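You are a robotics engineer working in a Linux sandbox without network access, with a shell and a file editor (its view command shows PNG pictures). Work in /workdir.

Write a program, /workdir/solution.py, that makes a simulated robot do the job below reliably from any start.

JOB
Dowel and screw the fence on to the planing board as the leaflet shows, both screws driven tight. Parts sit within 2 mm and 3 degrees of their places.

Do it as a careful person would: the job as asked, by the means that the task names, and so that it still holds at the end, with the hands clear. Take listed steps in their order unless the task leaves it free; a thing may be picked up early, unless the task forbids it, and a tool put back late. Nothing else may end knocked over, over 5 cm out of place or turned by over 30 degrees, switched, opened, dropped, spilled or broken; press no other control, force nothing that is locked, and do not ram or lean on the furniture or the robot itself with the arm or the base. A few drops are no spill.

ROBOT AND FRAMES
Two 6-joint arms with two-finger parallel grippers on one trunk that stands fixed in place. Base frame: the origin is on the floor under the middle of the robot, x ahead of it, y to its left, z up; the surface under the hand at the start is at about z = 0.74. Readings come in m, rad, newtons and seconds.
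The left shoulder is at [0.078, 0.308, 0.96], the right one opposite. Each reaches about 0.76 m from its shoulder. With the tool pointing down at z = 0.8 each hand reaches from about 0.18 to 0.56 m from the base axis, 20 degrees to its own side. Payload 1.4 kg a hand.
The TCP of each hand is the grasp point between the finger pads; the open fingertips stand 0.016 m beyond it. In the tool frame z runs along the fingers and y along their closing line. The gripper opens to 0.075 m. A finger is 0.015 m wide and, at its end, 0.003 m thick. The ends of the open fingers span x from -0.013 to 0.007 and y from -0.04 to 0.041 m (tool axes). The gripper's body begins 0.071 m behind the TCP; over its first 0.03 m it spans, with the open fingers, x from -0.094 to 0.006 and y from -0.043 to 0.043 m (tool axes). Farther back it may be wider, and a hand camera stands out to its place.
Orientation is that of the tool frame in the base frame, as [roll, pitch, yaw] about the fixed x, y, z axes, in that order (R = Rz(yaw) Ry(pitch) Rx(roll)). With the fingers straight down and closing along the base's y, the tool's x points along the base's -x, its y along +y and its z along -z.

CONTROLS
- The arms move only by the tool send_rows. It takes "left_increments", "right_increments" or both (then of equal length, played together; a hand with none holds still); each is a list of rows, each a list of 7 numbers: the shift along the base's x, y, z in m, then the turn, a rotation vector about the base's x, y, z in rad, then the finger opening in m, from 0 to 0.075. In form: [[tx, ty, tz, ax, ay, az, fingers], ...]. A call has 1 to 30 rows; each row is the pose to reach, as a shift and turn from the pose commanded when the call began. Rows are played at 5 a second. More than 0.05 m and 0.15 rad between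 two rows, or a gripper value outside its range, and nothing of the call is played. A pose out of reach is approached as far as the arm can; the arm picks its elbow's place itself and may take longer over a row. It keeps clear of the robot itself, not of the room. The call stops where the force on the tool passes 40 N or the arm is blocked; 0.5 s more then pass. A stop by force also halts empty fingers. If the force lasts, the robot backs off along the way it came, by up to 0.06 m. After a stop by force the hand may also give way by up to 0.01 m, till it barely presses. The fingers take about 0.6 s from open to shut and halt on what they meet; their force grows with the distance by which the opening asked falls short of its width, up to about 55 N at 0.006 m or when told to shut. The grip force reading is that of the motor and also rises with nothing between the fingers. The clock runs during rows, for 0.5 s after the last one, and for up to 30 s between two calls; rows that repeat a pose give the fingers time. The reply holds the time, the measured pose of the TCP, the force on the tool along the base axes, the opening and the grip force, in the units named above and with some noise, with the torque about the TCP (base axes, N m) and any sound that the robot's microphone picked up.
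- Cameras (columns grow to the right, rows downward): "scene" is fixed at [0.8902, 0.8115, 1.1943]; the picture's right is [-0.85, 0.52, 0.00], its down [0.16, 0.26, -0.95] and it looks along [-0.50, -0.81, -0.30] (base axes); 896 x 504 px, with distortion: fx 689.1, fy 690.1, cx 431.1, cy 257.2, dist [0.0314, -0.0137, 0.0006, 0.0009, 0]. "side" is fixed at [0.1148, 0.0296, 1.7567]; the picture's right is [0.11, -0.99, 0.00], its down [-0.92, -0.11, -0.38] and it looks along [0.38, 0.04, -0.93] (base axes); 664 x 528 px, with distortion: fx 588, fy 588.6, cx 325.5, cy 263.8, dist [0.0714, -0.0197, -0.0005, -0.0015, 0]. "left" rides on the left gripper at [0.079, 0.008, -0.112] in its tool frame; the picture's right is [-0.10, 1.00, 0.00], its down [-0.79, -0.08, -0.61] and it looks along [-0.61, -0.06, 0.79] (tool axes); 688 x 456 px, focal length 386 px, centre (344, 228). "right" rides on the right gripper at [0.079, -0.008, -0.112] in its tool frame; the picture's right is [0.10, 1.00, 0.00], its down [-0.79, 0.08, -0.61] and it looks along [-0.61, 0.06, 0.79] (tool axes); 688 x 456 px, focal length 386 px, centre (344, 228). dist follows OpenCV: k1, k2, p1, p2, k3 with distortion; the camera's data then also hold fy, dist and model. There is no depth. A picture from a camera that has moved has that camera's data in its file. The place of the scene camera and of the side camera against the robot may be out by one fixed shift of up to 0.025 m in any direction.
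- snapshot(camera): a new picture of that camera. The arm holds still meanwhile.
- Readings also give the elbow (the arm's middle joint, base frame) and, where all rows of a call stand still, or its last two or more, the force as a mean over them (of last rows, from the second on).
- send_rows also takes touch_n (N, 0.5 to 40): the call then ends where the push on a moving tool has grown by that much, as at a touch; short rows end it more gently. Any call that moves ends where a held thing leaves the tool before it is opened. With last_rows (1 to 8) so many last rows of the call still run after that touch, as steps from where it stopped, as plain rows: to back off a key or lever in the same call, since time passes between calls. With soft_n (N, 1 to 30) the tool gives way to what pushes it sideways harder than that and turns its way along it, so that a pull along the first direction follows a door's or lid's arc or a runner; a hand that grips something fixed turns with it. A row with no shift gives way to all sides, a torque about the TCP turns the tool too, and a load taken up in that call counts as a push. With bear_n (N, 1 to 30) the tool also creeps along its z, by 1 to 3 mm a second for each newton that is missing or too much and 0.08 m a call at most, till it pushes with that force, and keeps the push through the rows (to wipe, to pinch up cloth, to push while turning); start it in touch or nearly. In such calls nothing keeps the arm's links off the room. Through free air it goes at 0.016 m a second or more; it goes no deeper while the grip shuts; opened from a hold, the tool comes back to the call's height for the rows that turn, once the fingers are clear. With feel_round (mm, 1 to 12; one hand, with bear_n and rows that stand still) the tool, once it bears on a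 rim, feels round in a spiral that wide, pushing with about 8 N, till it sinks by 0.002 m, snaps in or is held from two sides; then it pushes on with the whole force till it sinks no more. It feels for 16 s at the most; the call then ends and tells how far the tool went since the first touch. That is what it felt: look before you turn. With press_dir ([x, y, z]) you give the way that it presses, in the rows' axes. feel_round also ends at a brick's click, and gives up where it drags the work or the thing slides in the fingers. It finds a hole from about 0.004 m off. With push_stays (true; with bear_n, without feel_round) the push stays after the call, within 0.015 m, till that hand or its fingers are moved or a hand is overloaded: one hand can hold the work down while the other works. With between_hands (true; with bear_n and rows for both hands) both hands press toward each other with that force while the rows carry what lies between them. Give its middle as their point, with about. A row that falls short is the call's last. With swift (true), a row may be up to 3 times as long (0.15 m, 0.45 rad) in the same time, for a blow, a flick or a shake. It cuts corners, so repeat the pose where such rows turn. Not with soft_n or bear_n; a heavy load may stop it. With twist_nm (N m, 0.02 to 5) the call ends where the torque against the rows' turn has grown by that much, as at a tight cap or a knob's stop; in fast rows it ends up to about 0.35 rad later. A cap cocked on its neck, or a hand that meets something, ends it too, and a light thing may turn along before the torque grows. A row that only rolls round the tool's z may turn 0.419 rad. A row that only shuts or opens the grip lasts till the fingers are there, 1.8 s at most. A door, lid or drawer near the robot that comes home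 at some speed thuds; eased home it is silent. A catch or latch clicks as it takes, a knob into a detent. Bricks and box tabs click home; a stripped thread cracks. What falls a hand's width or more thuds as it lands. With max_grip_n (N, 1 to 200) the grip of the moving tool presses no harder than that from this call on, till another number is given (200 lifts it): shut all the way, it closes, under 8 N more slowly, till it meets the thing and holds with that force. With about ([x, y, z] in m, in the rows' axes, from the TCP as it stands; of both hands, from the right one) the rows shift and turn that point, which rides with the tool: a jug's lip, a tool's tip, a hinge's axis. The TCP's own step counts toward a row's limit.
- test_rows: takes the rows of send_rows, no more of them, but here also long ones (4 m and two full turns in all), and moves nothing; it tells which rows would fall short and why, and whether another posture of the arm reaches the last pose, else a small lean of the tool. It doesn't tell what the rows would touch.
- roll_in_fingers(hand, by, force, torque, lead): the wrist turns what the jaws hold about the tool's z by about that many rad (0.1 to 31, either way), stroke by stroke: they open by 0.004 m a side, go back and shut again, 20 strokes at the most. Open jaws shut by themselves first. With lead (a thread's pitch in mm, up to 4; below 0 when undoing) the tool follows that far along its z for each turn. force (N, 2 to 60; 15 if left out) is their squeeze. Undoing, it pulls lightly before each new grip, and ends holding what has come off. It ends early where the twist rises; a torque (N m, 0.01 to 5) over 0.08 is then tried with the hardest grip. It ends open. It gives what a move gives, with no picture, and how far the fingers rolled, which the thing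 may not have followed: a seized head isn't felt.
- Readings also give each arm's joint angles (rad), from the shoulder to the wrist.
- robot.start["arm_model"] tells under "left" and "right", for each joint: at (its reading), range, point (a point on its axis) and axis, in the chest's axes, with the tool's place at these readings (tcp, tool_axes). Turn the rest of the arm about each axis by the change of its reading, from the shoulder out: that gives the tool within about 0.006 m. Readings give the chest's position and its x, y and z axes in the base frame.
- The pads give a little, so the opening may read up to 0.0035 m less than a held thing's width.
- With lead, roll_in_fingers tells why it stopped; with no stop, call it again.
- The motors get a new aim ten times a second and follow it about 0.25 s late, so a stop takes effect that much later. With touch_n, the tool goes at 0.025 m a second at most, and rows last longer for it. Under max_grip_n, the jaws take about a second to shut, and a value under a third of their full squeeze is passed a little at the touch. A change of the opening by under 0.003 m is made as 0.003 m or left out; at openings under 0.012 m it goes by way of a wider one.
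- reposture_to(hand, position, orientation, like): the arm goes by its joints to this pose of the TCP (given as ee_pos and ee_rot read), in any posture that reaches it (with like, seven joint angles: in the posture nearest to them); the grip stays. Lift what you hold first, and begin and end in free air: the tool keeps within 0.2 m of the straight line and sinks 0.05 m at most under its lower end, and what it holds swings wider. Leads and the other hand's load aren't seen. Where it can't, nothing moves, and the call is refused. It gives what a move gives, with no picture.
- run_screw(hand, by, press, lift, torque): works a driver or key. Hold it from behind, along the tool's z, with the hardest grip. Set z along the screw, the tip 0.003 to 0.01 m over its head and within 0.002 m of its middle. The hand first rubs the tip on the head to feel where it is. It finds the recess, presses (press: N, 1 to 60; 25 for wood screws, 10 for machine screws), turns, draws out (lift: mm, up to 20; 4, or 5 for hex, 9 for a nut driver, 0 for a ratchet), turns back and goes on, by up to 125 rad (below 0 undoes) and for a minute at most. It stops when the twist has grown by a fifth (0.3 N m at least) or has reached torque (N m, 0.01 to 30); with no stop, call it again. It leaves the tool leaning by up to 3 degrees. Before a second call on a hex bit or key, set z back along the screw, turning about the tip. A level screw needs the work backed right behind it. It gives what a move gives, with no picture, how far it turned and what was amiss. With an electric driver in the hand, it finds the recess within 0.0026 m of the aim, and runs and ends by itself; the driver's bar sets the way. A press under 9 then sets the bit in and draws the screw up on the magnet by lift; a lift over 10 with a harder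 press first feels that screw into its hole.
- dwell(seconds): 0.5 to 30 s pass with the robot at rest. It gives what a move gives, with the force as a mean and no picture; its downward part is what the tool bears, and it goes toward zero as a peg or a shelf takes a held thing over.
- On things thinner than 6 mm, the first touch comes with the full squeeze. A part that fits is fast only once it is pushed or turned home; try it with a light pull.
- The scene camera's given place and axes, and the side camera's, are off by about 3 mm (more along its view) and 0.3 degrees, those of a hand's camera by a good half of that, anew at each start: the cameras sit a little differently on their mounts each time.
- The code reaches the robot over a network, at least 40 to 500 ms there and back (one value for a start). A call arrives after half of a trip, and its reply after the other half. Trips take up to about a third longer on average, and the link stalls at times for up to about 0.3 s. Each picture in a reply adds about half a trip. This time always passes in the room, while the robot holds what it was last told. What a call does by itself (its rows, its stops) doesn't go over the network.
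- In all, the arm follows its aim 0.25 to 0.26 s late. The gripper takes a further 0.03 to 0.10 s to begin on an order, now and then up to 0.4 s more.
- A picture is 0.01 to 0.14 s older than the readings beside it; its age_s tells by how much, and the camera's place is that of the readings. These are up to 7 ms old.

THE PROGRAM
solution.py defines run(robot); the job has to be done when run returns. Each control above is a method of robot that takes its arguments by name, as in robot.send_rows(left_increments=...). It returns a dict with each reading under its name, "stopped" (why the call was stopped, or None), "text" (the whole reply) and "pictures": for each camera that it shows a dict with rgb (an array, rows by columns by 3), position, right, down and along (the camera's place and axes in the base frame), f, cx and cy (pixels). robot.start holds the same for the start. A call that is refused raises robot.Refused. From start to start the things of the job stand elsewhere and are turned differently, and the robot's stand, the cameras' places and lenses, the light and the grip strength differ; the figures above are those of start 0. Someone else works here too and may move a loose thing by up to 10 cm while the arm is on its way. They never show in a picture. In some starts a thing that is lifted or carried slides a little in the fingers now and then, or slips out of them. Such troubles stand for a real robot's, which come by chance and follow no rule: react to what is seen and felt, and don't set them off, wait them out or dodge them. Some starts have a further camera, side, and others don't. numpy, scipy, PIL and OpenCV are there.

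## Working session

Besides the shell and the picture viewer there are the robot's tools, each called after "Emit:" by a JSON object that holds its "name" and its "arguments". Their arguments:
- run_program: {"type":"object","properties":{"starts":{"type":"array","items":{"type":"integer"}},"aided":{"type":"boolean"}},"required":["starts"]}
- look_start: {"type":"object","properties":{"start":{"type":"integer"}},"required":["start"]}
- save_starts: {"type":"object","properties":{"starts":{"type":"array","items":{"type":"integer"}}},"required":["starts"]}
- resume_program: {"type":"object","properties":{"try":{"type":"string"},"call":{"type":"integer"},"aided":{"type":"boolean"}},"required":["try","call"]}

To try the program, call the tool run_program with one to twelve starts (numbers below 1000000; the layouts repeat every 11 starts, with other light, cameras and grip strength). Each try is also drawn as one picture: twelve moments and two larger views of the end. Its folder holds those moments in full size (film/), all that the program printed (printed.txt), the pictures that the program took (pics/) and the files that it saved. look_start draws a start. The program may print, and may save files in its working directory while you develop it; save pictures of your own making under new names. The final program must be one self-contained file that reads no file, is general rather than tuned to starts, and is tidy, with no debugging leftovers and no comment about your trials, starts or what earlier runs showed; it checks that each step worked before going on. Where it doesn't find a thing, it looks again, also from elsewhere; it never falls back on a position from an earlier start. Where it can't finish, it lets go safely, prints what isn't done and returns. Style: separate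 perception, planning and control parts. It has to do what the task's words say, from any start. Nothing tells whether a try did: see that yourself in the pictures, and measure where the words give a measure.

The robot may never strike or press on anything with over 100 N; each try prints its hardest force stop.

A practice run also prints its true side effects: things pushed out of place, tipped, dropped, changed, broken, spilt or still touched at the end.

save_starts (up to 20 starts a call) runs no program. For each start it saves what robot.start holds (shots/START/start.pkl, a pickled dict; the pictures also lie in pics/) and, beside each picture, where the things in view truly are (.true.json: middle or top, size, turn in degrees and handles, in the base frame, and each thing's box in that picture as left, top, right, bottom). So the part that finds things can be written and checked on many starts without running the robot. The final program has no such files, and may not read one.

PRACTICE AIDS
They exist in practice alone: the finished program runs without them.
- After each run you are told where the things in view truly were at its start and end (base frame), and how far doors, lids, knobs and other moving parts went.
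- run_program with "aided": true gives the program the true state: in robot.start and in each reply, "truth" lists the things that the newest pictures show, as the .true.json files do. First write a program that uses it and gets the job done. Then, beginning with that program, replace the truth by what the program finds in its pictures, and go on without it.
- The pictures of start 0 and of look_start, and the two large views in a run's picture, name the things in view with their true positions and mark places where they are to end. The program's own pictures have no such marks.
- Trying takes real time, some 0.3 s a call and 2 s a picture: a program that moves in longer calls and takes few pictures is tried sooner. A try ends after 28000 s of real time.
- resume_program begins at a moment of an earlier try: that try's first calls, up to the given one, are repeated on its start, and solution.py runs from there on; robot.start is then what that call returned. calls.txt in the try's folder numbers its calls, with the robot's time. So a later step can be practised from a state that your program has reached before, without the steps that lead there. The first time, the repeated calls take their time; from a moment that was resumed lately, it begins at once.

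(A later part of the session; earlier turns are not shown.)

```bash
cd /workdir; cat src/22_things.py
```

```text
# =============================================================================
# Perception: the things of the job
# =============================================================================

# Each box has its frame's origin under its middle; a dowel's is in its middle, with x along it.
BED_SIZE = np.array([0.19, 0.26, 0.024])
BED_STEP, BED_REBATE = -0.045, 0.016
BED_TOP = TABLE + BED_SIZE[2]
FENCE_SIZE = np.array([0.14, 0.04, 0.022])
FENCE_SEAT = pose(place=(0.025, -0.085, BED_SIZE[2]))
SCREW_HOLES = np.array([(-0.020, 0, FENCE_SIZE[2]), (0.020, 0, FENCE_SIZE[2])])
DOWEL_HOLES = apply(FENCE_SEAT, [(-0.053, 0, 0), (0.053, 0, 0)])
DOWEL_RADIUS, DOWEL_LENGTH, DOWEL_PROUD = 0.004, 0.030, 0.014
DOWEL_SIZE = np.array([DOWEL_LENGTH, 2 * DOWEL_RADIUS, 2 * DOWEL_RADIUS])
DOWEL_SKIN = np.array([(x * DOWEL_LENGTH, DOWEL_RADIUS * np.cos(a), DOWEL_RADIUS * np.sin(a))
                       for x in (-0.49, 0.49) for a in np.arange(12) * np.pi / 6])
STAND_SIZE = np.array([0.12, 0.03, 0.032])
STAND_HEADS = np.array([(0.015, 0, 0.041), (0.045, 0, 0.041)])
HEAD_RADIUS, THREAD_RADIUS, SCREW_BELOW = 0.004, 0.0015, 0.032
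BLOCK_SIZE = np.array([0.19, 0.07, 0.07])
BLOCK_BIT = np.array([-0.0425, 0.0, 0.006])
# The driver's frame has its origin in the bit's tip and z up its shaft.
SHAFT_RADIUS, BIT_RADIUS, DRIVER_GRIP, DRIVER_WEIGHT = 0.003, 0.0023, 0.150, 3.2
DRIVER_SKIN = np.array([(radius * np.cos(a), radius * np.sin(a), z) for a in np.arange(4) * np.pi / 2
                        for z, radius in ((0, 0), (0.04, 0.003), (0.09, 0.02), (0.13, 0.025), (0.17, 0.025), (0.22, 0.025))])
RECESS = 0.003
PANEL = Shape()
PANEL.face((-0.0213, -0.013, 0.126), (-0.0213, 0.013, 0.190), (-1, 0, 0), 0.0012)
PANEL.sharp = False


def bed_shape():
    shape = Shape()
    x, y, z = BED_SIZE * (0.5, 0.5, 1)
    shape.face((BED_STEP, -y, z), (x, y, z), UP)
    shape.face((-x, -y, BED_REBATE), (BED_STEP, y, BED_REBATE), UP, skip=[(1, 0, 0)])
    for sign in (-1, 1):
        shape.edge((sign * x, -y, 0), (sign * x, y, 0), (sign, 0, 0), -UP, 0.01)
        shape.edge((-x, sign * y, 0), (x, sign * y, 0), (0, sign, 0), -UP, 0.01)
    for centre in DOWEL_HOLES:
        shape.hole(centre, DOWEL_RADIUS)
    for centre in apply(FENCE_SEAT, SCREW_HOLES * (1, 1, 0)):
        shape.hole(centre, 0.00135, 6)
    return shape


def corners(frame, size):
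    return apply(frame, np.array(list(itertools.product((-0.5, 0.5), (-0.5, 0.5), (0, 1)))) * size)


def box_skin(size):
    """Points over a box's foot and top."""
    return np.mgrid[-0.5:0.5:7j, -0.5:0.5:2j, 0:1:2j].reshape(3, -1).T * size


def flattened(frame, height=TABLE):
    return flat_pose(*frame[:2, 3], yaw_of(frame), height)


def share_of(view, mask, points, least=0.3):
    """How much of the points that the view shows lies on the mask; None if it shows too few."""
    pixels = view.project(points)
    shown = view.shows(pixels)
    return float(sample(mask.astype(np.float32), pixels[shown]).mean()) if shown.mean() > least else None


class Box:
    """A box-like thing, and how to find it in views."""

    def __init__(self, name, size, shape, colour, least):
        self.name, self.size, self.shape, self.colour, self.least = name, size, shape, colour, least

    def top(self, frame):
        grid = np.mgrid[-0.4:0.4:9j, -0.3:0.3:3j, 1:1:1j].reshape(3, -1).T
        return apply(frame, grid * self.size)

    def votes(self, view):
        """The pixels that speak for it (1) and against it (-1)."""
        return 1.0 * view.timber - view.bench

    def plausible(self, view, frame):
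        return (share_of(view, getattr(view, self.colour), self.top(frame), 0.1) or 0) > 0.45

    def recognised(self, view, frame):
        """Whether a view tells it from other things."""
        return self.plausible(view, frame)

    def spot(self, view, frame, shift=0.003, turn=2 * DEG, doubt=1.0, covered=None):
        """Its fit near a pose, or None."""
        fit = locate(view, self.shape, frame, lying(view, frame, shift, turn, doubt), view.timber, self.votes(view), covered)
        return fit if fit.share > self.least and fit.matched > 35 and self.plausible(view, fit.world) else None

    def guesses(self, views):
        found = search_box(views, lambda view: 1.0 * view.wood - view.bare, self.size, 3)
        return [frame @ pose(rot_z(turn)) for frame in found for turn in (0, np.pi)]

    def search(self, views, doubt=2.0):
        """Its best fit anywhere, or None."""
        fits = []
        for frame in self.guesses(views):
            shown = [view for view in views if self.recognised(view, frame)]
            for view in sorted(shown, key=lambda view: -self._sight(view, frame))[:2]:
                fit = self.spot(view, frame, 0.006, 4 * DEG, doubt)
                if fit and self.recognised(view, fit.world):
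                    fits.append(fit)
        return max(fits, key=lambda fit: fit.score, default=None)

    def _sight(self, view, frame):
        ray = frame[:3, 3] - view.camera[:3, 3]
        return view.shows(view.project(apply(frame, self.shape.points))).mean() ** 2 * -ray[2] / norm(ray) ** 1.5


class Fence(Box):
    def guesses(self, views):
        return [frame for height in (TABLE, BED_TOP) for frame in search_box(views, self.votes, self.size, 2, height)]

    def held(self, view, expected):
        """Its fit between the fingers, or None."""
        fit = locate(view, self.shape, view.tool @ expected, spread((0.004, 0.001, 0.004), (1 * DEG, 4 * DEG, 1 * DEG)),
                     view.timber, self.votes(view))
        return fit if fit.share > self.least and fit.matched > 25 else None

    def votes(self, view):
        return 1.0 * view.walnut - (view.bare | (view.wood & (view.light > 0.3)))


class Stand(Box):
    """The screws' stand. Other parts have its size, so it is known by the heads that it still holds."""

    def recognised(self, view, frame):
        return self.plausible(view, frame) and any(find_head(view, head) is not None for head in apply(frame, STAND_HEADS))

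    def guesses(self, views):
        found = search_box(views, lambda view: 1.0 * (view.timber | view.steel) - view.bare, self.size, 40)
        return [frame @ pose(rot_z(turn)) for frame in found for turn in (0, np.pi)]


class Block(Box):
    """The tool block, known by the green body of the electric driver, which stands in its nearer hole."""

    def guesses(self, views):
        evidence = sum(Plan.warp(view, 2.0 * view.green - ~view.hidden, TABLE + height)
                       for view in views for height in (0.13, 0.16, 0.19, 0.215))
        evidence = ndimage.uniform_filter(evidence, 15)
        if evidence.max() < 1.5:
            return []
        place = Plan.places(np.unravel_index(np.argmax(evidence), evidence.shape))
        frames = [flat_pose(*place, yaw) @ pose(place=-BLOCK_BIT * (1, 1, 0)) for yaw in np.arange(-72, 73, 6) * DEG]
        tops = sum(Plan.warp(view, view.wood * 1.0 - 2 * view.bench, TABLE + self.size[2]) for view in views)
        best = max(frames, key=lambda frame: tops[Plan.footprint(frame, self.size)].sum())
        return [best @ pose(place=(along, 0, 0)) for along in (0, -0.03, 0.03, -0.06, -0.09)]


BED = Box("bed", BED_SIZE, bed_shape(), "wood", 0.8)
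FENCE = Fence("fence", FENCE_SIZE, Shape.box(FENCE_SIZE, [(x, 0.004) for x in SCREW_HOLES[:, 0]]), "walnut", 0.55)
STAND = Stand("stand", STAND_SIZE, Shape.box(STAND_SIZE, [(-0.045, 0.004), (-0.015, 0.004)]), "timber", 0.55)
BLOCK = Block("block", BLOCK_SIZE, Shape.box(BLOCK_SIZE, pitch=0.006), "timber", 0.5)


def find_fingertips(views):
    """The pixel of the shut fingers' apex; they are what stays dark from view to view."""
    left, top = np.round(views[0].project_held(FINGERTIP)).astype(int) - (25, 18)
    patch = np.max([view.rgb[top:top + 50, left:left + 50, 0] for view in views], 0)
    dark, light = np.percentile(patch[40:], 10), np.median(patch[:6])
    cover = np.clip((light - patch) / (light - dark + 1e-6), 0, 1)
    solid = cover > 0.6
    rows = np.flatnonzero(solid.sum(1) >= 3)
    if light < 1.6 * dark or not len(rows) or not 6 < rows[0] < 32 or solid[rows[0] + 3].sum() > 18:
        return None
    return np.array([left + np.nonzero(solid[rows[0] + 1:rows[0] + 5])[1].mean(), top + rows[0] - 0.5])


def find_head(view, near, within=0.007):
    """The middle of a screw's head near a point and at its height, or None."""
    cell = 0.0005
    span = int((within + 2 * HEAD_RADIUS) / cell)
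    grid = np.stack(np.mgrid[-span:span + 1, -span:span + 1], -1) * cell
    pixels = view.project(near + np.pad(grid, ((0, 0), (0, 0), (0, 1))))
    if view.shows(pixels[span - 10:span + 11, span - 10:span + 11]).mean() < 0.9:
        return None
    radius = np.linalg.norm(grid, axis=-1)
    disc, ring = radius < HEAD_RADIUS, (radius > 1.3 * HEAD_RADIUS) & (radius < 1.9 * HEAD_RADIUS)
    grey = sample(grow(view.steel, 1) * np.clip((view.blue - 0.02) / 0.18, 0, 1), pixels)
    score = cv2.filter2D(grey, -1, disc / disc.sum() - ring / ring.sum())
    score[radius > within] = 0
    if score.max() < 0.4:
        return None
    best = score > 0.9 * score.max()
    return near + np.r_[grid[best].mean(0), 0]


def fit_dowel(view, frame, shift, turn, on_bench):
    """The fit of a dowel that lies near a pose."""
    shape = Shape.rod(apply(inverse(frame), view.camera[:3, 3]), DOWEL_RADIUS, DOWEL_LENGTH)
    masks = (~view.bench, ~view.timber) if on_bench else (~view.gripper, None)
    return fit_shape(view, shape, inverse(view.tool) @ frame, lying(view, frame, shift, turn, 0.05), *masks, reaches=(4, 3, 2, 2))


def dowels_on_bench(view):
    """Fits of the small wooden things on the bench that have a dowel's size."""
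    height = TABLE + DOWEL_RADIUS
    count, labels, stats, _ = cv2.connectedComponentsWithStats(view.timber.astype(np.uint8))
    fits = []
    for label in range(1, count):
        if not 40 < stats[label, cv2.CC_STAT_AREA] < 6000:
            continue
        blob = labels == label
        around = grow(blob, 5) & ~grow(blob, 2)
        pixels = np.argwhere(blob)[:, ::-1].astype(float)
        if view.bench[around].mean() < 0.6 or not view.shows(pixels).all():
            continue
        points = view.on_level(pixels, height)
        if np.ptp(points, axis=0).max() > 0.07:
            continue
        middle = points.mean(0)
        for axis in np.linalg.svd(points - middle, full_matrices=False)[2][:2]:
            fit = fit_dowel(view, flat_pose(*middle[:2], np.arctan2(axis[1], axis[0]), height), 0.003, 15 * DEG, True)
            outline = view.outline(view.project(apply(fit.world, DOWEL_SKIN)))
            fit.overlap = (outline & blob).sum() / (outline | blob).sum()
            if fit.overlap > 0.62 and fit.share > 0.5:
                fits.append(fit)
                break
    return fits


def dowel_on_bed(view, bed, taken):
    """The fit of a dowel that lies on the bed, or None. Wood on wood shows only by its shading."""
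    cell = 0.001
    half = (BED_SIZE[:2] / 2 / cell).astype(int)
    grid = np.stack(np.mgrid[-half[0]:half[0] + 1, -half[1]:half[1] + 1], -1) * cell
    level = np.where(grid[..., :1] < BED_STEP, BED_REBATE, BED_SIZE[2]) + DOWEL_RADIUS
    pixels = view.project(apply(bed, np.concatenate([grid, level], -1)))
    usable = view.shows(pixels) & (sample(view.timber.astype(np.float32), pixels) > 0.5)
    for hole in taken:
        usable &= np.linalg.norm(grid - hole[:2], axis=-1) > 0.014
    flat = sample(view.rgb, pixels)
    flat[~usable] = np.median(flat[usable], 0) if usable.any() else 0
    flat = flat.astype(np.uint8)
    odd = np.abs(np.log((flat + 4.0) / (cv2.medianBlur(flat, 25) + 4.0))).mean(-1)
    odd = (np.minimum(odd, 0.2) * usable).astype(np.float32)
    near = np.stack(np.mgrid[-26:27, -26:27], -1) * cell
    yaws, scores = np.arange(0, 180, 10) * DEG, []
    for yaw in yaws:
        along, across = np.abs(near @ rot_z(yaw)[:2, :2]).transpose(2, 0, 1)
        inner = (along < 0.015) & (across < 0.004)
        ends, sides = (along > 0.018) & (along < 0.026) & (across < 0.004), (along < 0.015) & (np.abs(across - 0.01) < 0.003)
        scores.append(cv2.filter2D(odd, -1, inner / inner.sum() - 0.7 * ends / ends.sum() - 0.7 * sides / sides.sum()))
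    best, turn = np.max(scores, 0), np.argmax(scores, 0)
    peaks = np.argwhere((best == ndimage.maximum_filter(best, 15)) & (best > 0.03))
    fits = []
    for peak in sorted(map(tuple, peaks), key=lambda peak: -best[peak])[:3]:
        guess = bed @ flat_pose(*grid[peak], yaws[turn[peak]], level[peak][0])
        fits += [fit_dowel(view, guess @ pose(place=(x, y, 0)), 0.002, 6 * DEG, False)
                 for x in (-0.002, 0.002) for y in (-0.0015, 0, 0.0015)]
    return max((fit for fit in fits if fit.share > 0.6 and fit.matched > 20), key=lambda fit: fit.score, default=None)


def held_dowel(view, expected):
    """A dowel's pose in the tool frame, seen end on between the fingers and over the bench; None if it sits askew."""
    cell, span, face = 0.0001, 130, 0.00285
    across = np.array([0.0, 1.0, 0.0])
    axes = np.array([np.cross(expected[:3, 0], across), across])
    grid = np.stack(np.mgrid[-span:span + 1, -60:61], -1) * cell
    pixels = view.project_held(apply(expected, (-DOWEL_LENGTH / 2, 0, 0)) + grid @ axes)
    radius = np.linalg.norm(np.mgrid[-40:41, -40:41] * cell, axis=0)
    inner, outer = np.abs(radius - face + 0.0004) < 0.0004, np.abs(radius - face - 0.0004) < 0.0004
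    score = cv2.filter2D(np.sqrt(sample(view.rgb[..., 0].copy(), pixels) / 255), -1, inner / inner.sum() - outer / outer.sum())
    score[:, :40] = score[:, -40:] = 0
    row, column = np.unravel_index(np.argmax(score), score.shape)
    labels, _ = ndimage.label(sample(view.red, pixels[:, column - 15:column + 16]).mean(1) > 0.17)
    extent = np.sum(labels == labels[row]) * cell
    note("held", mm(extent), mm(grid[row, column]), round(float(score.max()), 3))
    if not labels[row] or not 0.0055 < extent < 0.0098:
        return None
    return shifted(expected, grid[row, column] @ axes)


def held_driver(view, expected):
    """The driver's pose in the tool frame, from the black panel on its green body; None if that doesn't show."""
    dark = (view.red > -0.15) & (view.light < -0.1)
    slide = spread((0.008, 0.0015, 0.008), (0.7 * DEG, 4 * DEG, 0.7 * DEG))
    fits = (fit_shape(view, PANEL, expected @ pose(place=-UP * sunk), slide, dark, view.green, (24, 12, 5, 3, 2))
            for sunk in (0, 0.01, -0.01, 0.02))
    foot = np.linspace((-0.0213, -0.01, 0.126), (-0.0213, 0.01, 0.126), 9)
    for fit in fits:
        sides = [share_of(view, mask, apply(fit.world, foot + UP * step)) or 0 for mask, step in ((dark, 0.0015), (view.green, -0.0015))]
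        if fit.matched > 45 and min(sides) > 0.7:
            return fit
    return None


def across(view, point):
    """The level direction across the line of sight to a point."""
    return unit(np.cross(UP, point - view.camera[:3, 3]))


def rod_evidence(view, driver, low, high, radius, offsets):
    """For each offset across the line of sight, the evidence of a rod between two heights on the driver's axis."""
    axis = apply(driver, np.outer(np.arange(low, high, 0.001), UP))
    pixels = view.project(axis[:, None] + offsets[:, None] * across(view, driver[:3, 3]))
    shown, cell = view.shows(pixels), offsets[1] - offsets[0]
    colour = ndimage.uniform_filter1d(np.log(sample(view.rgb, pixels) + 12), 5, axis=0)
    step = np.linalg.norm(ndimage.gaussian_filter1d(colour, 0.0003 / cell, axis=1, order=1), axis=-1) / cell
    edges = shown * step / (step + 90)
    sides, beyond = ([ndimage.shift(edges, (0, sign * round(reach / cell)), order=0) for sign in (-1, 1)]
                     for reach in (radius, radius + 0.0022))
    return (np.sqrt(sides[0] * sides[1]) - 0.2 * (beyond[0] + beyond[1])).sum(0) / np.maximum(shown.sum(0), len(axis) / 2)


def find_shaft(view, driver):
    """How far across the line of sight the bit is from where it is expected, or None. Bare steel shows by its edges."""
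    offsets = np.linspace(-0.02, 0.02, 201)
    upper, middle, bit = (rod_evidence(view, driver, *part, offsets) for part in
                          ((0.045, 0.083, SHAFT_RADIUS), (0.019, 0.045, SHAFT_RADIUS), (0.006, 0.017, BIT_RADIUS)))
    whole = (0.4 * upper + 0.4 * middle + 0.2 * bit) * (np.abs(offsets) < 0.014)
    note("shaft", round(whole.max(), 2))
    if whole.max() < 0.3:
        return None
    lower = (0.15 * upper + 0.55 * middle + 0.3 * bit) * (np.abs(offsets - offsets[np.argmax(whole)]) < 0.003)
    return np.average(offsets, weights=np.maximum(lower - 0.8 * lower.max(), 0))


def screw_on_bit(view, driver, offset):
    """Whether a screw hangs on the bit, which shows at that offset."""
    evidence = rod_evidence(view, driver, -0.030, -0.008, THREAD_RADIUS, offset + np.linspace(-0.01, 0.01, 101))[35:66].max()
    note("screw on bit", round(evidence, 2))
    return evidence > 0.48
```

```bash
cd /workdir; cat src/24_scene.py src/30_plan.py
```

```text
class Scene:
    """What is known of the bench: where the things are, and how high the rest stands."""

    LEVELS = (0.036, 0.024, 0.012, 0.0)
    UNSEEN = 0.048

    def __init__(self, calibration):
        self.calibration = calibration
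        self.frames = {}
        self.dowels = []
        self.filled = []
        self.driver_home = True
        self.clutter = np.full(Plan.SHAPE, self.UNSEEN, np.float32)
        self.green = np.zeros(Plan.SHAPE, bool)

    def __getitem__(self, box):
        return self.frames.get(box.name)

    def need(self, box):
        if self[box] is None:
            raise Trouble(f"the {box.name} has not been found")
        return self[box]

    def place(self, box, frame):
        """Notes where a box lies; it is no longer part of the clutter."""
        on_bed = box is FENCE and self.over_bed(frame[:3, 3])
        self.frames[box.name] = flattened(frame, BED_TOP if on_bed else TABLE)
        self.clutter[Plan.footprint(frame, box.size + 0.014)] = 0

    def over_bed(self, point):
        return self[BED] is not None and bool(np.all(np.abs(apply(inverse(self[BED]), point)[:2]) < BED_SIZE[:2] / 2))

    def bed_points(self):
        """Points over the bed and over the strip before it."""
        grid = np.mgrid[-0.8:0.5:4j, -0.5:0.5:4j, 1:1:1j].reshape(3, -1).T
        return apply(self[BED], grid * BED_SIZE)

    def sight_bed(self, view, covered=None):
        """The bed's pose as a near view shows it."""
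        fit = BED.spot(view, self[BED], covered=covered)
        if fit is None:
            raise Trouble("the bed is no longer where it was")
        note("bed", fit.matched, fit.expected, mm(fit.world[:3, 3] - self[BED][:3, 3]), dg(difference(fit.world, self[BED])[3:]))
        self.place(BED, fit.world)
        return fit.world

    def forget_dowel(self, dowel):
        self.dowels = [other for other in self.dowels if other is not dowel]

    def sight_dowel(self, view, dowel):
        """A loose dowel's pose as a near view shows it."""
        fits = [fit for fit in dowels_on_bench(view) if gap(fit.world, dowel)[0] < 0.015]
        fit = fits[0] if fits else fit_dowel(view, dowel, 0.003, 5 * DEG, not self.over_bed(dowel[:3, 3]))
        if fit.share < 0.4:
            if (share_of(view, view.bench, apply(dowel, DOWEL_SKIN / 2)) or 0) > 0.5:
                raise Trouble("the dowel is no longer where it was")
            return dowel
        seen = flat_pose(*fit.world[:2, 3], yaw_of(dowel) + wrap(yaw_of(fit.world) - yaw_of(dowel), np.pi), dowel[2, 3])
        self.forget_dowel(dowel)
        self.dowels.append(seen)
        return seen

    def sight_dowel_on_bed(self, view, bed):
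        """The pose of a dowel that lies on the bed, from a view and the bed's fit in it; or None."""
        self.dowels = [other for other in self.dowels if not self.over_bed(other[:3, 3])]
        fit = dowel_on_bed(view, bed.world, DOWEL_HOLES)
        if fit is None:
            return None
        local = inverse(bed.world) @ fit.world
        level = BED_REBATE if local[0, 3] < BED_STEP else BED_SIZE[2]
        self.dowels.append(self[BED] @ flattened(local, level + DOWEL_RADIUS))
        note("on bed", mm(local[:3, 3]), dg(yaw_of(local)), round(fit.share, 2))
        return self.dowels[-1]

    def carve(self, view):
        """Where the bench shows, nothing stands in the line of sight."""
        bare = ~grow(~view.bare, 1)
        for level in self.LEVELS:
            seen = Plan.warp(view, bare, TABLE + level) > 0.5
            self.clutter[seen] = np.minimum(self.clutter[seen], level)
        self.green |= Plan.warp(view, ~grow(~view.bench, 2), TABLE) > 0.5

    def bare_spots(self, near):
        """Points of the bench with only bench round them, the nearest first."""
        free = ~grow(~self.green | (self.heights() > 0), 7)
        spots = Plan.places(6 * np.argwhere(free[::6, ::6]))
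        spots = np.c_[spots, np.full(len(spots), TABLE)]
        return spots[np.argsort(np.linalg.norm(spots - near, axis=1))]

    def calibrate(self, view):
        """Fits the bed in a view, if it shows well, and improves the calibration by it."""
        doubt = (8, 4, 3)[min(2, self.calibration.count(view.side))]
        fit = None
        if self[BED] is not None:
            if view.shows(view.project(apply(self[BED], BED.shape.points))).mean() < 0.3:
                return
            fit = BED.spot(view, self[BED], 0.001, 0.2 * DEG, doubt)
        fit = fit or BED.search([view], doubt)
        if fit and fit.share > 0.87:
            self.frames[BED.name] = self.calibration.add_bed(view, fit)

    def take_stock(self, views, boxes):
        """Looks for these boxes and for the loose dowels in the views of a survey."""
        for view in views:
            view.update()
            self.carve(view)
        self.clutter[:np.argmax(self.green.sum(1) > 60)] = 0
        for box in boxes:
            fit = box.search(views)
            if fit:
                self.place(box, fit.world)
        if self[BED] is not None:
            self.place(BED, self[BED])
            self.dowels = self._loose_dowels(views)

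    def _loose_dowels(self, views):
        sightings = [(view, fit) for view in views for fit in dowels_on_bench(view)]
        sightings.sort(key=lambda pair: norm(pair[1].world[:3, 3] - pair[0].camera[:3, 3]) / pair[1].overlap ** 2)
        found = []
        for view, fit in sightings:
            frame = flattened(fit.world, TABLE + DOWEL_RADIUS)
            core = apply(frame, np.outer((-0.006, 0, 0.006), (1, 0, 0)))
            later = views[views.index(view) + 1:]
            gone = any((share_of(other, ~grow(~other.bench, 6), core) or 0) > 0.9 for other in later)
            if not gone and self._could_be_dowel(frame) and all(gap(frame, other)[0] > 0.015 for other in found):
                found.append(frame)
        return found

    def _could_be_dowel(self, frame):
        place = frame[:3, 3]
        return place[0] < 0.8 and not self.over_bed(place) and self.clutter[self._cell(place)] < self.UNSEEN

    @staticmethod
    def _cell(point):
        return tuple(np.clip(np.round(Plan.cells(point)).astype(int), 0, np.array(Plan.SHAPE) - 1))

    def heights(self, without=None):
        """How high things stand over the bench, with some margin round them. One thing may be left out."""
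        heights = cv2.morphologyEx(self.clutter, cv2.MORPH_OPEN, np.ones((5, 5), np.uint8))

        def stamp(frame, size, top):
            covered = Plan.footprint(frame, np.array([*size[:2], 0]))
            heights[covered] = np.maximum(heights[covered], top)

        for frame in self.dowels:
            if frame is not without:
                stamp(frame, DOWEL_SIZE, frame[2, 3] + DOWEL_RADIUS - TABLE)
        if self[BED] is not None:
            stamp(self[BED], BED_SIZE, BED_REBATE)
            stamp(self[BED] @ pose(place=((BED_SIZE[0] / 2 + BED_STEP) / 2, 0, 0)),
                  (BED_SIZE[0] / 2 - BED_STEP, BED_SIZE[1]), BED_SIZE[2])
            for hole in self.filled:
                stamp(self[BED] @ pose(place=DOWEL_HOLES[hole]), (0.008, 0.008), BED_SIZE[2] + DOWEL_LENGTH / 2)
        for box, extra in ((FENCE, 0), (STAND, 0.009), (BLOCK, 0)):
            if self[box] is not None and box is not without:
                stamp(self[box], box.size, self[box][2, 3] - TABLE + box.size[2] + extra)
        if self[BLOCK] is None:
            stamp(flat_pose(0.7, -0.35, 0), (0.4, 0.45), 0.24)
        else:
            stamp(self[BLOCK] @ pose(place=-BLOCK_BIT), (0.055, 0.055), 0.205)
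            if self.driver_home and without is not BLOCK:
                stamp(self[BLOCK] @ pose(place=BLOCK_BIT), (0.07, 0.085), 0.235)
        return cv2.dilate(heights, cv2.getStructuringElement(cv2.MORPH_ELLIPSE, (5, 5)))


# =============================================================================
# Planning: room for the hands, routes, viewpoints and grips
# =============================================================================

@functools.lru_cache(maxsize=None)
def hand_points(opening):
    """Points on the hand's skin in the tool frame; all but the fingers' carry a margin."""
    points = []
    for z in (0.016, 0.012, 0.007, 0.0, -0.008, -0.016, -0.025, -0.034, -0.043, -0.052):
        thick, far = (np.interp(-z, -FINGER[:, 0], FINGER[:, k]) for k in (1, 2))
        points += [(x, sign * (opening / 2 + y), z)
                   for x in (FINGER_NEAR, (FINGER_NEAR + far) / 2, far) for y in (0, thick) for sign in (-1, 1)]
    wide = max(0.052, opening / 2 + 0.03)
    points += itertools.product(np.linspace(-0.096, 0.01, 5), np.linspace(-wide, wide, 7), (PALM, -0.104))
    ball = unit([way for way in itertools.product((-1, 0, 1), repeat=3) if any(way)])
    points += list(CAMERA + 0.022 * ball) + [(x, 0, -0.1) for x in (0.03, 0.05)]
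    return np.array(points)


class Space:
    """Tells how clear a hand and what it holds would be of the things on the bench, and of the other arm at its work."""

    ARMS_APART, ROBOT_FRONT, LIMB = 0.025, 0.135, 9

    def __init__(self, hand, heights, other=None):
        self.hand, self.calibration = hand, hand.calibration
        self.heights = heights
        self.wide = cv2.dilate(heights, cv2.getStructuringElement(cv2.MORPH_ELLIPSE, (37, 37)))
        self.others = np.zeros((1, 3)), np.zeros(1)
        if other:
            balls = [self._balls(other, raised(other.tool, height), other.asked, other.cargo) for height in (-0.04, 0, 0.03)]
            self.others = [np.concatenate(part) for part in zip(*balls)]

    @staticmethod
    def _above(heights, points):
        cells = np.clip(np.round(Plan.cells(points)).astype(int), 0, np.array(Plan.SHAPE) - 1)
        return float(np.min(points[:, 2] - TABLE - heights[cells[:, 0], cells[:, 1]]))

    def _balls(self, hand, tool, opening, cargo):
        """Centres and radii that cover an arm. The first few cover it from the elbow to the palm, with the wrist's motor."""
        _, joints, axes = hand.arm.chain(hand.arm.joints(self.calibration.nominal(hand.side, tool)))
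        limb = np.r_[np.linspace(joints[2], joints[3], 5), joints[4] + np.outer((0, 0.035, 0.068), axes[4]), apply(tool, [(-0.044, 0, -0.125)])]
        parts = np.r_[[(-0.044, 0, -0.075), (-0.012, 0, -0.03), (0, 0, 0.005), CAMERA], cargo[::4]]
        radii = np.r_[[0.05] * self.LIMB, 0.07, 0.03 + opening / 2, 0.015 + opening / 2, 0.025, np.full(len(cargo[::4]), 0.02)]
        return np.r_[limb, apply(tool, parts)], radii

    def clearance(self, tool, opening, cargo=np.zeros((0, 3))):
        centres, radii = self._balls(self.hand, tool, opening, cargo)
        apart = np.linalg.norm(centres[:, None] - self.others[0], axis=-1) - radii[:, None] - self.others[1]
        skin = apply(tool, np.r_[hand_points(round(opening, 3)), cargo])
        return min(self._above(self.heights, skin), self._above(self.wide, centres[:self.LIMB]) - 0.05,
                   apart.min() - self.ARMS_APART, skin[:, 0].min() - self.ROBOT_FRONT)

    def clear_of(self, points):
        return self._above(self.heights, points) > -0.0015

    def room(self, tool):
        return self.calibration.room(self.hand.side, tool)

    def allows(self, tool, opening, room=0.004, hover=HOVER):
        """Whether the hand can come straight down to a pose at which it touches something."""
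        return (min(self.room(tool), self.room(raised(tool, hover))) > room
                and min(self.clearance(raised(tool, height), opening) for height in (0, hover)) > -0.0015)

    def route(self, goal, opening):
        """A dense path to the goal, straight in the joints where that is clear and by detours where not; or None."""
        hand, arm = self.hand, self.hand.arm
        base = self.calibration.base(hand.side)
        opening = max(opening, hand.opening)

        def joints(tool):
            return np.clip(arm.joints(inverse(base) @ tool), arm.low + 0.04, arm.high - 0.04)

        ends = (hand.tool, goal)
        first, last = (arm.joints(inverse(base) @ tool) for tool in ends)
        spare = [self.clearance(tool, opening, hand.cargo) for tool in ends]
        random = np.random.default_rng(0)
        ways = [[first, last]]
        for lifts in itertools.product((0, 0.03, 0.07), repeat=2):
            inner = [joints(raised(tool, lift)) for tool, lift in zip(ends, lifts)]
            ways.append([first, *inner, last])
            for _ in range(25):
                via = np.clip((inner[0] + inner[1]) / 2 + random.normal(0, 0.35, 6), arm.low + 0.1, arm.high - 0.1)
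                via[2] = max(via[2], 0.5)
                ways.append([first, inner[0], via, inner[1], last])
        weights = np.array([3, 3, 2, 1, 1, 0.5])
        ways.sort(key=lambda way: np.linalg.norm(np.diff(way, axis=0) * weights, axis=1).sum())
        for way in ways:
            path = [base @ arm.forward(q) for a, b in zip(way, way[1:])
                    for q in np.linspace(a, b, 2 + int(norm((b - a) * weights) / 0.1))[1:]]
            if all(self.clearance(tool, opening, hand.cargo) > self._needed(tool, ends, spare) for tool in path):
                return path[:-1] + [goal]
        return None

    @staticmethod
    def _needed(tool, ends, spare):
        """The clearance wanted on the way; near its ends, no more than they have."""
        return min(0.022, *(own - 0.002 + 0.25 * max(0, gap(tool, end)[0] - 0.01) for end, own in zip(ends, spare)))

    def bearing(self, point):
        """The direction from the arm's base to a point."""
        way = point - self.hand.arm.base
        return np.arctan2(way[1], way[0])

    def turn(self, tool):
        """How far to the left of the arm's own direction the fingers point."""
        return wrap(np.arctan2(tool[1, 2], tool[0, 2]) - self.bearing(tool[:3, 3]))

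    def viewpoint(self, eye, points, distance, yaw, tilt, spots=((0, -0.33), (-0.5, -0.1), (0.5, -0.1), (-0.55, 0.2), (0.55, 0.2))):
        """A pose from which the camera sees the points, with about that yaw and tilt; or None. Eye is a view of its own."""
        middle, options = np.mean(points, 0), []
        for turn, lean, spot, farther in itertools.product(np.arange(-120, 121, 15) * DEG, np.arange(-35, 56, 10) * DEG,
                                                           spots, (1, 1.2, 1.5, 0.85)):
            rotation = aim(self.bearing(middle) + turn, lean)
            sight = eye.mount[:3, 3] + distance * farther * eye.mount[:3, :3] @ unit((*spot, 1))
            cost = abs(wrap(self.bearing(middle) + turn - yaw)) + 2 * abs(lean - tilt) + 1.5 * abs(farther - 1)
            options.append((cost, pose(rotation, middle - rotation @ sight)))
        best = (np.inf, None)
        for cost, tool in sorted(options, key=lambda option: option[0]):
            if cost >= best[0]:
                break
            if self.room(tool) > 0.008 and self.clearance(tool, 0) > 0.02:
                hidden = 1 - eye.shows(eye.project_held(apply(inverse(tool), points)), border=15).mean()
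                best = min(best, (cost + 4 * hidden, tool), key=lambda option: option[0])
        return best[1]

    def outlooks(self, eye, points, target):
        """Poses from which the camera sees the points from the side."""
        found = []
        for turn, lean, spot, distance in itertools.product(np.arange(-90, 91, 15) * DEG, np.arange(15, 56, 10) * DEG,
                                                            ((-0.45, -0.25), (0.45, -0.25)), (0.17, 0.2, 0.24, 0.28, 0.33, 0.39, 0.46)):
            rotation = aim(self.bearing(target) + turn, lean)
            ray = eye.mount[:3, :3] @ unit((*spot, 1))
            tool = pose(rotation, target - rotation @ (eye.mount[:3, 3] + distance * ray))
            if self.room(tool) > 0.008 and self.clearance(tool, 0) > 0.025:
                ray = rotation @ ray
                hidden = 1 - eye.shows(eye.project_held(apply(inverse(tool), points)), border=10).mean()
                found.append(Outlook(tool, np.arctan2(ray[1], ray[0]), distance * (1 + 3 * hidden + 2 * abs(ray[2] + 0.6))))
        return found


Outlook = collections.namedtuple("Outlook", "tool way error")


def best_outlook(outlooks, partners):
    """The outlook that fixes a point best together with one of the partners."""
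    (_, ways, errors), (_, other_ways, other_errors) = zip(*outlooks), zip(*partners)
    doubt = np.hypot.outer(errors, other_errors) / (np.abs(np.sin(np.subtract.outer(ways, other_ways))) + 1e-6)
    return outlooks[np.argmin(doubt.min(1) - 0.01 * np.array(errors))]


def pinch(rotation, point):
    """The tool's pose with its lowest fingertip corner at a point."""
    return pose(rotation, point - rotation @ lowest_corner(rotation))


def lowest_corner(rotation):
    return min((np.array([x, 0, 0.0168]) for x in (FINGER_NEAR, -0.002)), key=lambda corner: (rotation @ corner)[2])


class Grip:
    """A way to take a thing: the hand, the tool's pose, how wide it opens, and the opening's range when it holds."""

    def __init__(self, space, tool, opening, holding, cost=0.0, grounded=True):
        self.space, self.hand, self.tool = space, space.hand, tool
        self.opening, self.holding, self.cost, self.grounded = opening, holding, cost, grounded

    def follow(self, before, after):
        """Moves the grip along with its thing."""
        self.tool = after @ inverse(before) @ self.tool
        if gap(before, after)[0] > 0.015 or self.space.room(self.tool) < -0.004:
            raise Trouble("a thing is no longer where it was")

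    def feasible(self):
        return self.space.allows(self.tool, self.opening, 0.002)

    def rated(self):
        """Its cost, which rises toward the edge of the workspace."""
        return self.cost + 0.03 / (0.004 + max(0.0, self.space.room(self.tool)))


def ranked(grips):
    return (grip for grip in sorted(grips, key=Grip.rated) if grip.feasible())


def dowel_grips(spaces, dowel):
    """Grips that carry a dowel as it lies: across it, or by its ends."""
    ground = dowel[:3, 3] - UP * DOWEL_RADIUS
    grips = []
    for space, quarter, tilt in itertools.product(spaces, range(4), (-25, 0, 15, 30, 40, 45, 49, 52, 54)):
        endwise = quarter % 2
        for skew in (0,) if endwise else (0, -10, 10, -20, 20, -30, 30):
            rotation = aim(yaw_of(dowel) + (90 * quarter + skew) * DEG, tilt * DEG)
            sizes = (0.046, (0.026, 0.033)) if endwise else (0.026, (0.004, 0.016))
            cost = 1.5 * endwise + abs(skew) / 12 + abs(tilt - 25) / 25
            grips.append(Grip(space, pinch(rotation, ground), *sizes, cost))
    return ranked(grips)


def upright_grips(space, dowel):
    """Grips that hold a dowel by its rear half, so that the camera sees it end on and the wrist can set it upright."""
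    ground = dowel[:3, 3] - UP * DOWEL_RADIUS
    return ranked(Grip(space, pinch(aim(yaw_of(dowel) + half, tilt * DEG), ground), 0.024, (0.004, 0.0095), abs(tilt - 58))
                  for half in (0, np.pi) for tilt in (58, 56))


def centred(held):
    """A long thing's pose in the tool frame once the fingers have squared it up."""
    axis = int(abs(held[1, 1]) < abs(held[1, 0]))
    across = held[:3, 1 - axis]
    return pose(turn_between(across, np.array([0, np.sign(across[1]), 0])) @ held[:3, :3], held[:3, 3] * (1, 0, 1))


def dowel_places(bed):
    """Places on the bed from which a dowel can be taken with the camera hanging over the bed's near edge."""
    return [bed @ flat_pose(-0.005, y, turn * DEG, BED_SIZE[2] + DOWEL_RADIUS)
            for turn in (0, 15, -15, 30, -30) for y in (0.03, 0.06, 0.0, 0.09)]


def roomiest(space, tools, opening, hover):
    """Of the poses that are allowed, the one farthest inside the workspace."""
    rooms = [min(space.room(tool), space.room(raised(tool, hover))) for tool in tools]
    for index in np.argsort(rooms)[::-1]:
        if space.allows(raised(tools[index], 0.003), opening, 0.004, hover):
            return tools[index]
    raise Trouble(f"the {space.hand.side} hand can't get there")


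def upright_over(space, held, mouth):
    """The tool's pose with the held dowel upright and its end on a point."""
    standing = [pose(rot_z(yaw) @ rot_y(np.pi / 2), mouth + UP * DOWEL_LENGTH / 2) for yaw in np.arange(0, 360, 5) * DEG]
    return roomiest(space, [frame @ inverse(held) for frame in standing], 0.026, 0.025)


def fingertips_on(space, point, proud):
    """The tool's pose with the shut fingers' end on a point, leaning so that the push goes through the wrist."""
    for tilt in np.r_[15:50:5, 10, 5, 0] * DEG:
        rotation = aim(space.bearing(point), tilt)
        tool = pose(rotation, point - rotation @ FINGER_END)
        if space.allows(raised(tool, proud), 0, 0.015, 0.02):
            return tool
    raise Trouble(f"the {space.hand.side} hand can't get there")


def fence_grips(spaces, fence):
    """Grips across the fence that will do to carry it. A skewed one swings it round as the fingers shut, so it needs room."""
    grips = []
    for space, half, offset, skew, tilt in itertools.product(spaces, (0, np.pi), (0, 0.02, 0.035, 0.05), (0, -12, 12, -22, 22, -30, 30, -36, 36),
                                                             (-20, 0, 10, 20, 30, 38, 44, 48, 52)):
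        rotation = aim(yaw_of(fence) + half + skew * DEG, tilt * DEG)
        ground = apply(fence @ pose(rot_z(half)), (-offset, 0, 0))
        tool = pinch(rotation, ground + 0.008 * bool(skew) * unit(rotation[:, 2] * (1, 1, 0)))
        if space.room(tool) > 0:
            swings = [pose(rot_z(turn), ground - rot_z(turn) @ ground) @ fence for turn in np.linspace(0, skew * DEG, 4)[2:]]
            if not skew or all(space.clear_of(apply(swing, box_skin(FENCE_SIZE))) for swing in swings):
                grips.append(Grip(space, tool, 0.075 if skew else 0.058, (0.035, 0.046), 40 * offset + abs(tilt - 20) / 20 + abs(skew) / 10))
    return ranked(grips)


def seating_grips(space, fence, seat):
    """Grips across the fence's middle, clear of its foot, with which the hand can also set it on its seat."""
    grips = []
    for half, tilt in itertools.product((0, np.pi), (0, 10, 20, 30)):
        tool = pinch(aim(yaw_of(fence) + half, tilt * DEG), apply(fence, (0, 0, 0.005)))
        if any(space.room(seat @ pose(rot_z(turn)) @ inverse(fence) @ raised(tool, 0.02)) > 0.012 for turn in (0, np.pi)):
            grips.append(Grip(space, tool, 0.058, (0.035, 0.043), abs(tilt - 10) / 20, grounded=False))
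    return ranked(grips)


def fence_places(bed):
    return [bed @ flat_pose(0.025, y, turn * DEG, BED_SIZE[2])
            for turn in (0, 15, -15, 30, -30, 45, -45, 60, -60) for y in (0.04, 0.07)]


def both_ways(places):
    return [place @ pose(rot_z(turn)) for place in places for turn in (0, np.pi)]


def staging(grips, thing, places, onward):
    """The first grip that can put a thing at one of the places, from which there is a way onward; and that place."""
    places = both_ways([place for place in places if onward(place)])
    for grip in grips:
        for place in places:
            if grip.space.allows(place @ inverse(centred(inverse(grip.tool) @ thing)), grip.opening, 0.012):
                return grip, place
    return None, None


def driver_grip(space, driver):
    """A grip on the driver's body from the side, since the wrist can't reach over it."""
    tool = pose(aim(yaw_of(driver), 62 * DEG), apply(driver, UP * DRIVER_GRIP))
    return Grip(space, tool, 0.075, (0.034, 0.047), grounded=False)


def bit_over(space, held, point, turn):
    """The tool's pose with the held driver upright and its bit on a point, the fingers turned from the arm by about that much."""
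    tools = [pose(rot_z(yaw), point) @ inverse(held) for yaw in np.arange(0, 360, 5) * DEG]
    for tool in sorted(tools, key=lambda tool: abs(space.turn(tool) - turn)):
        if space.allows(tool, 0.042, 0.01, 0.05):
            return tool
    raise Trouble("the driver can't be brought there")


def upright(tool, held, point):
    """The pose nearest to the tool's that has the held driver upright and its bit on a point."""
    rotation = turn_between(tool[:3, :3] @ held[:3, 2], UP) @ tool[:3, :3]
    return pose(rotation, point - rotation @ held[:3, 3])
```

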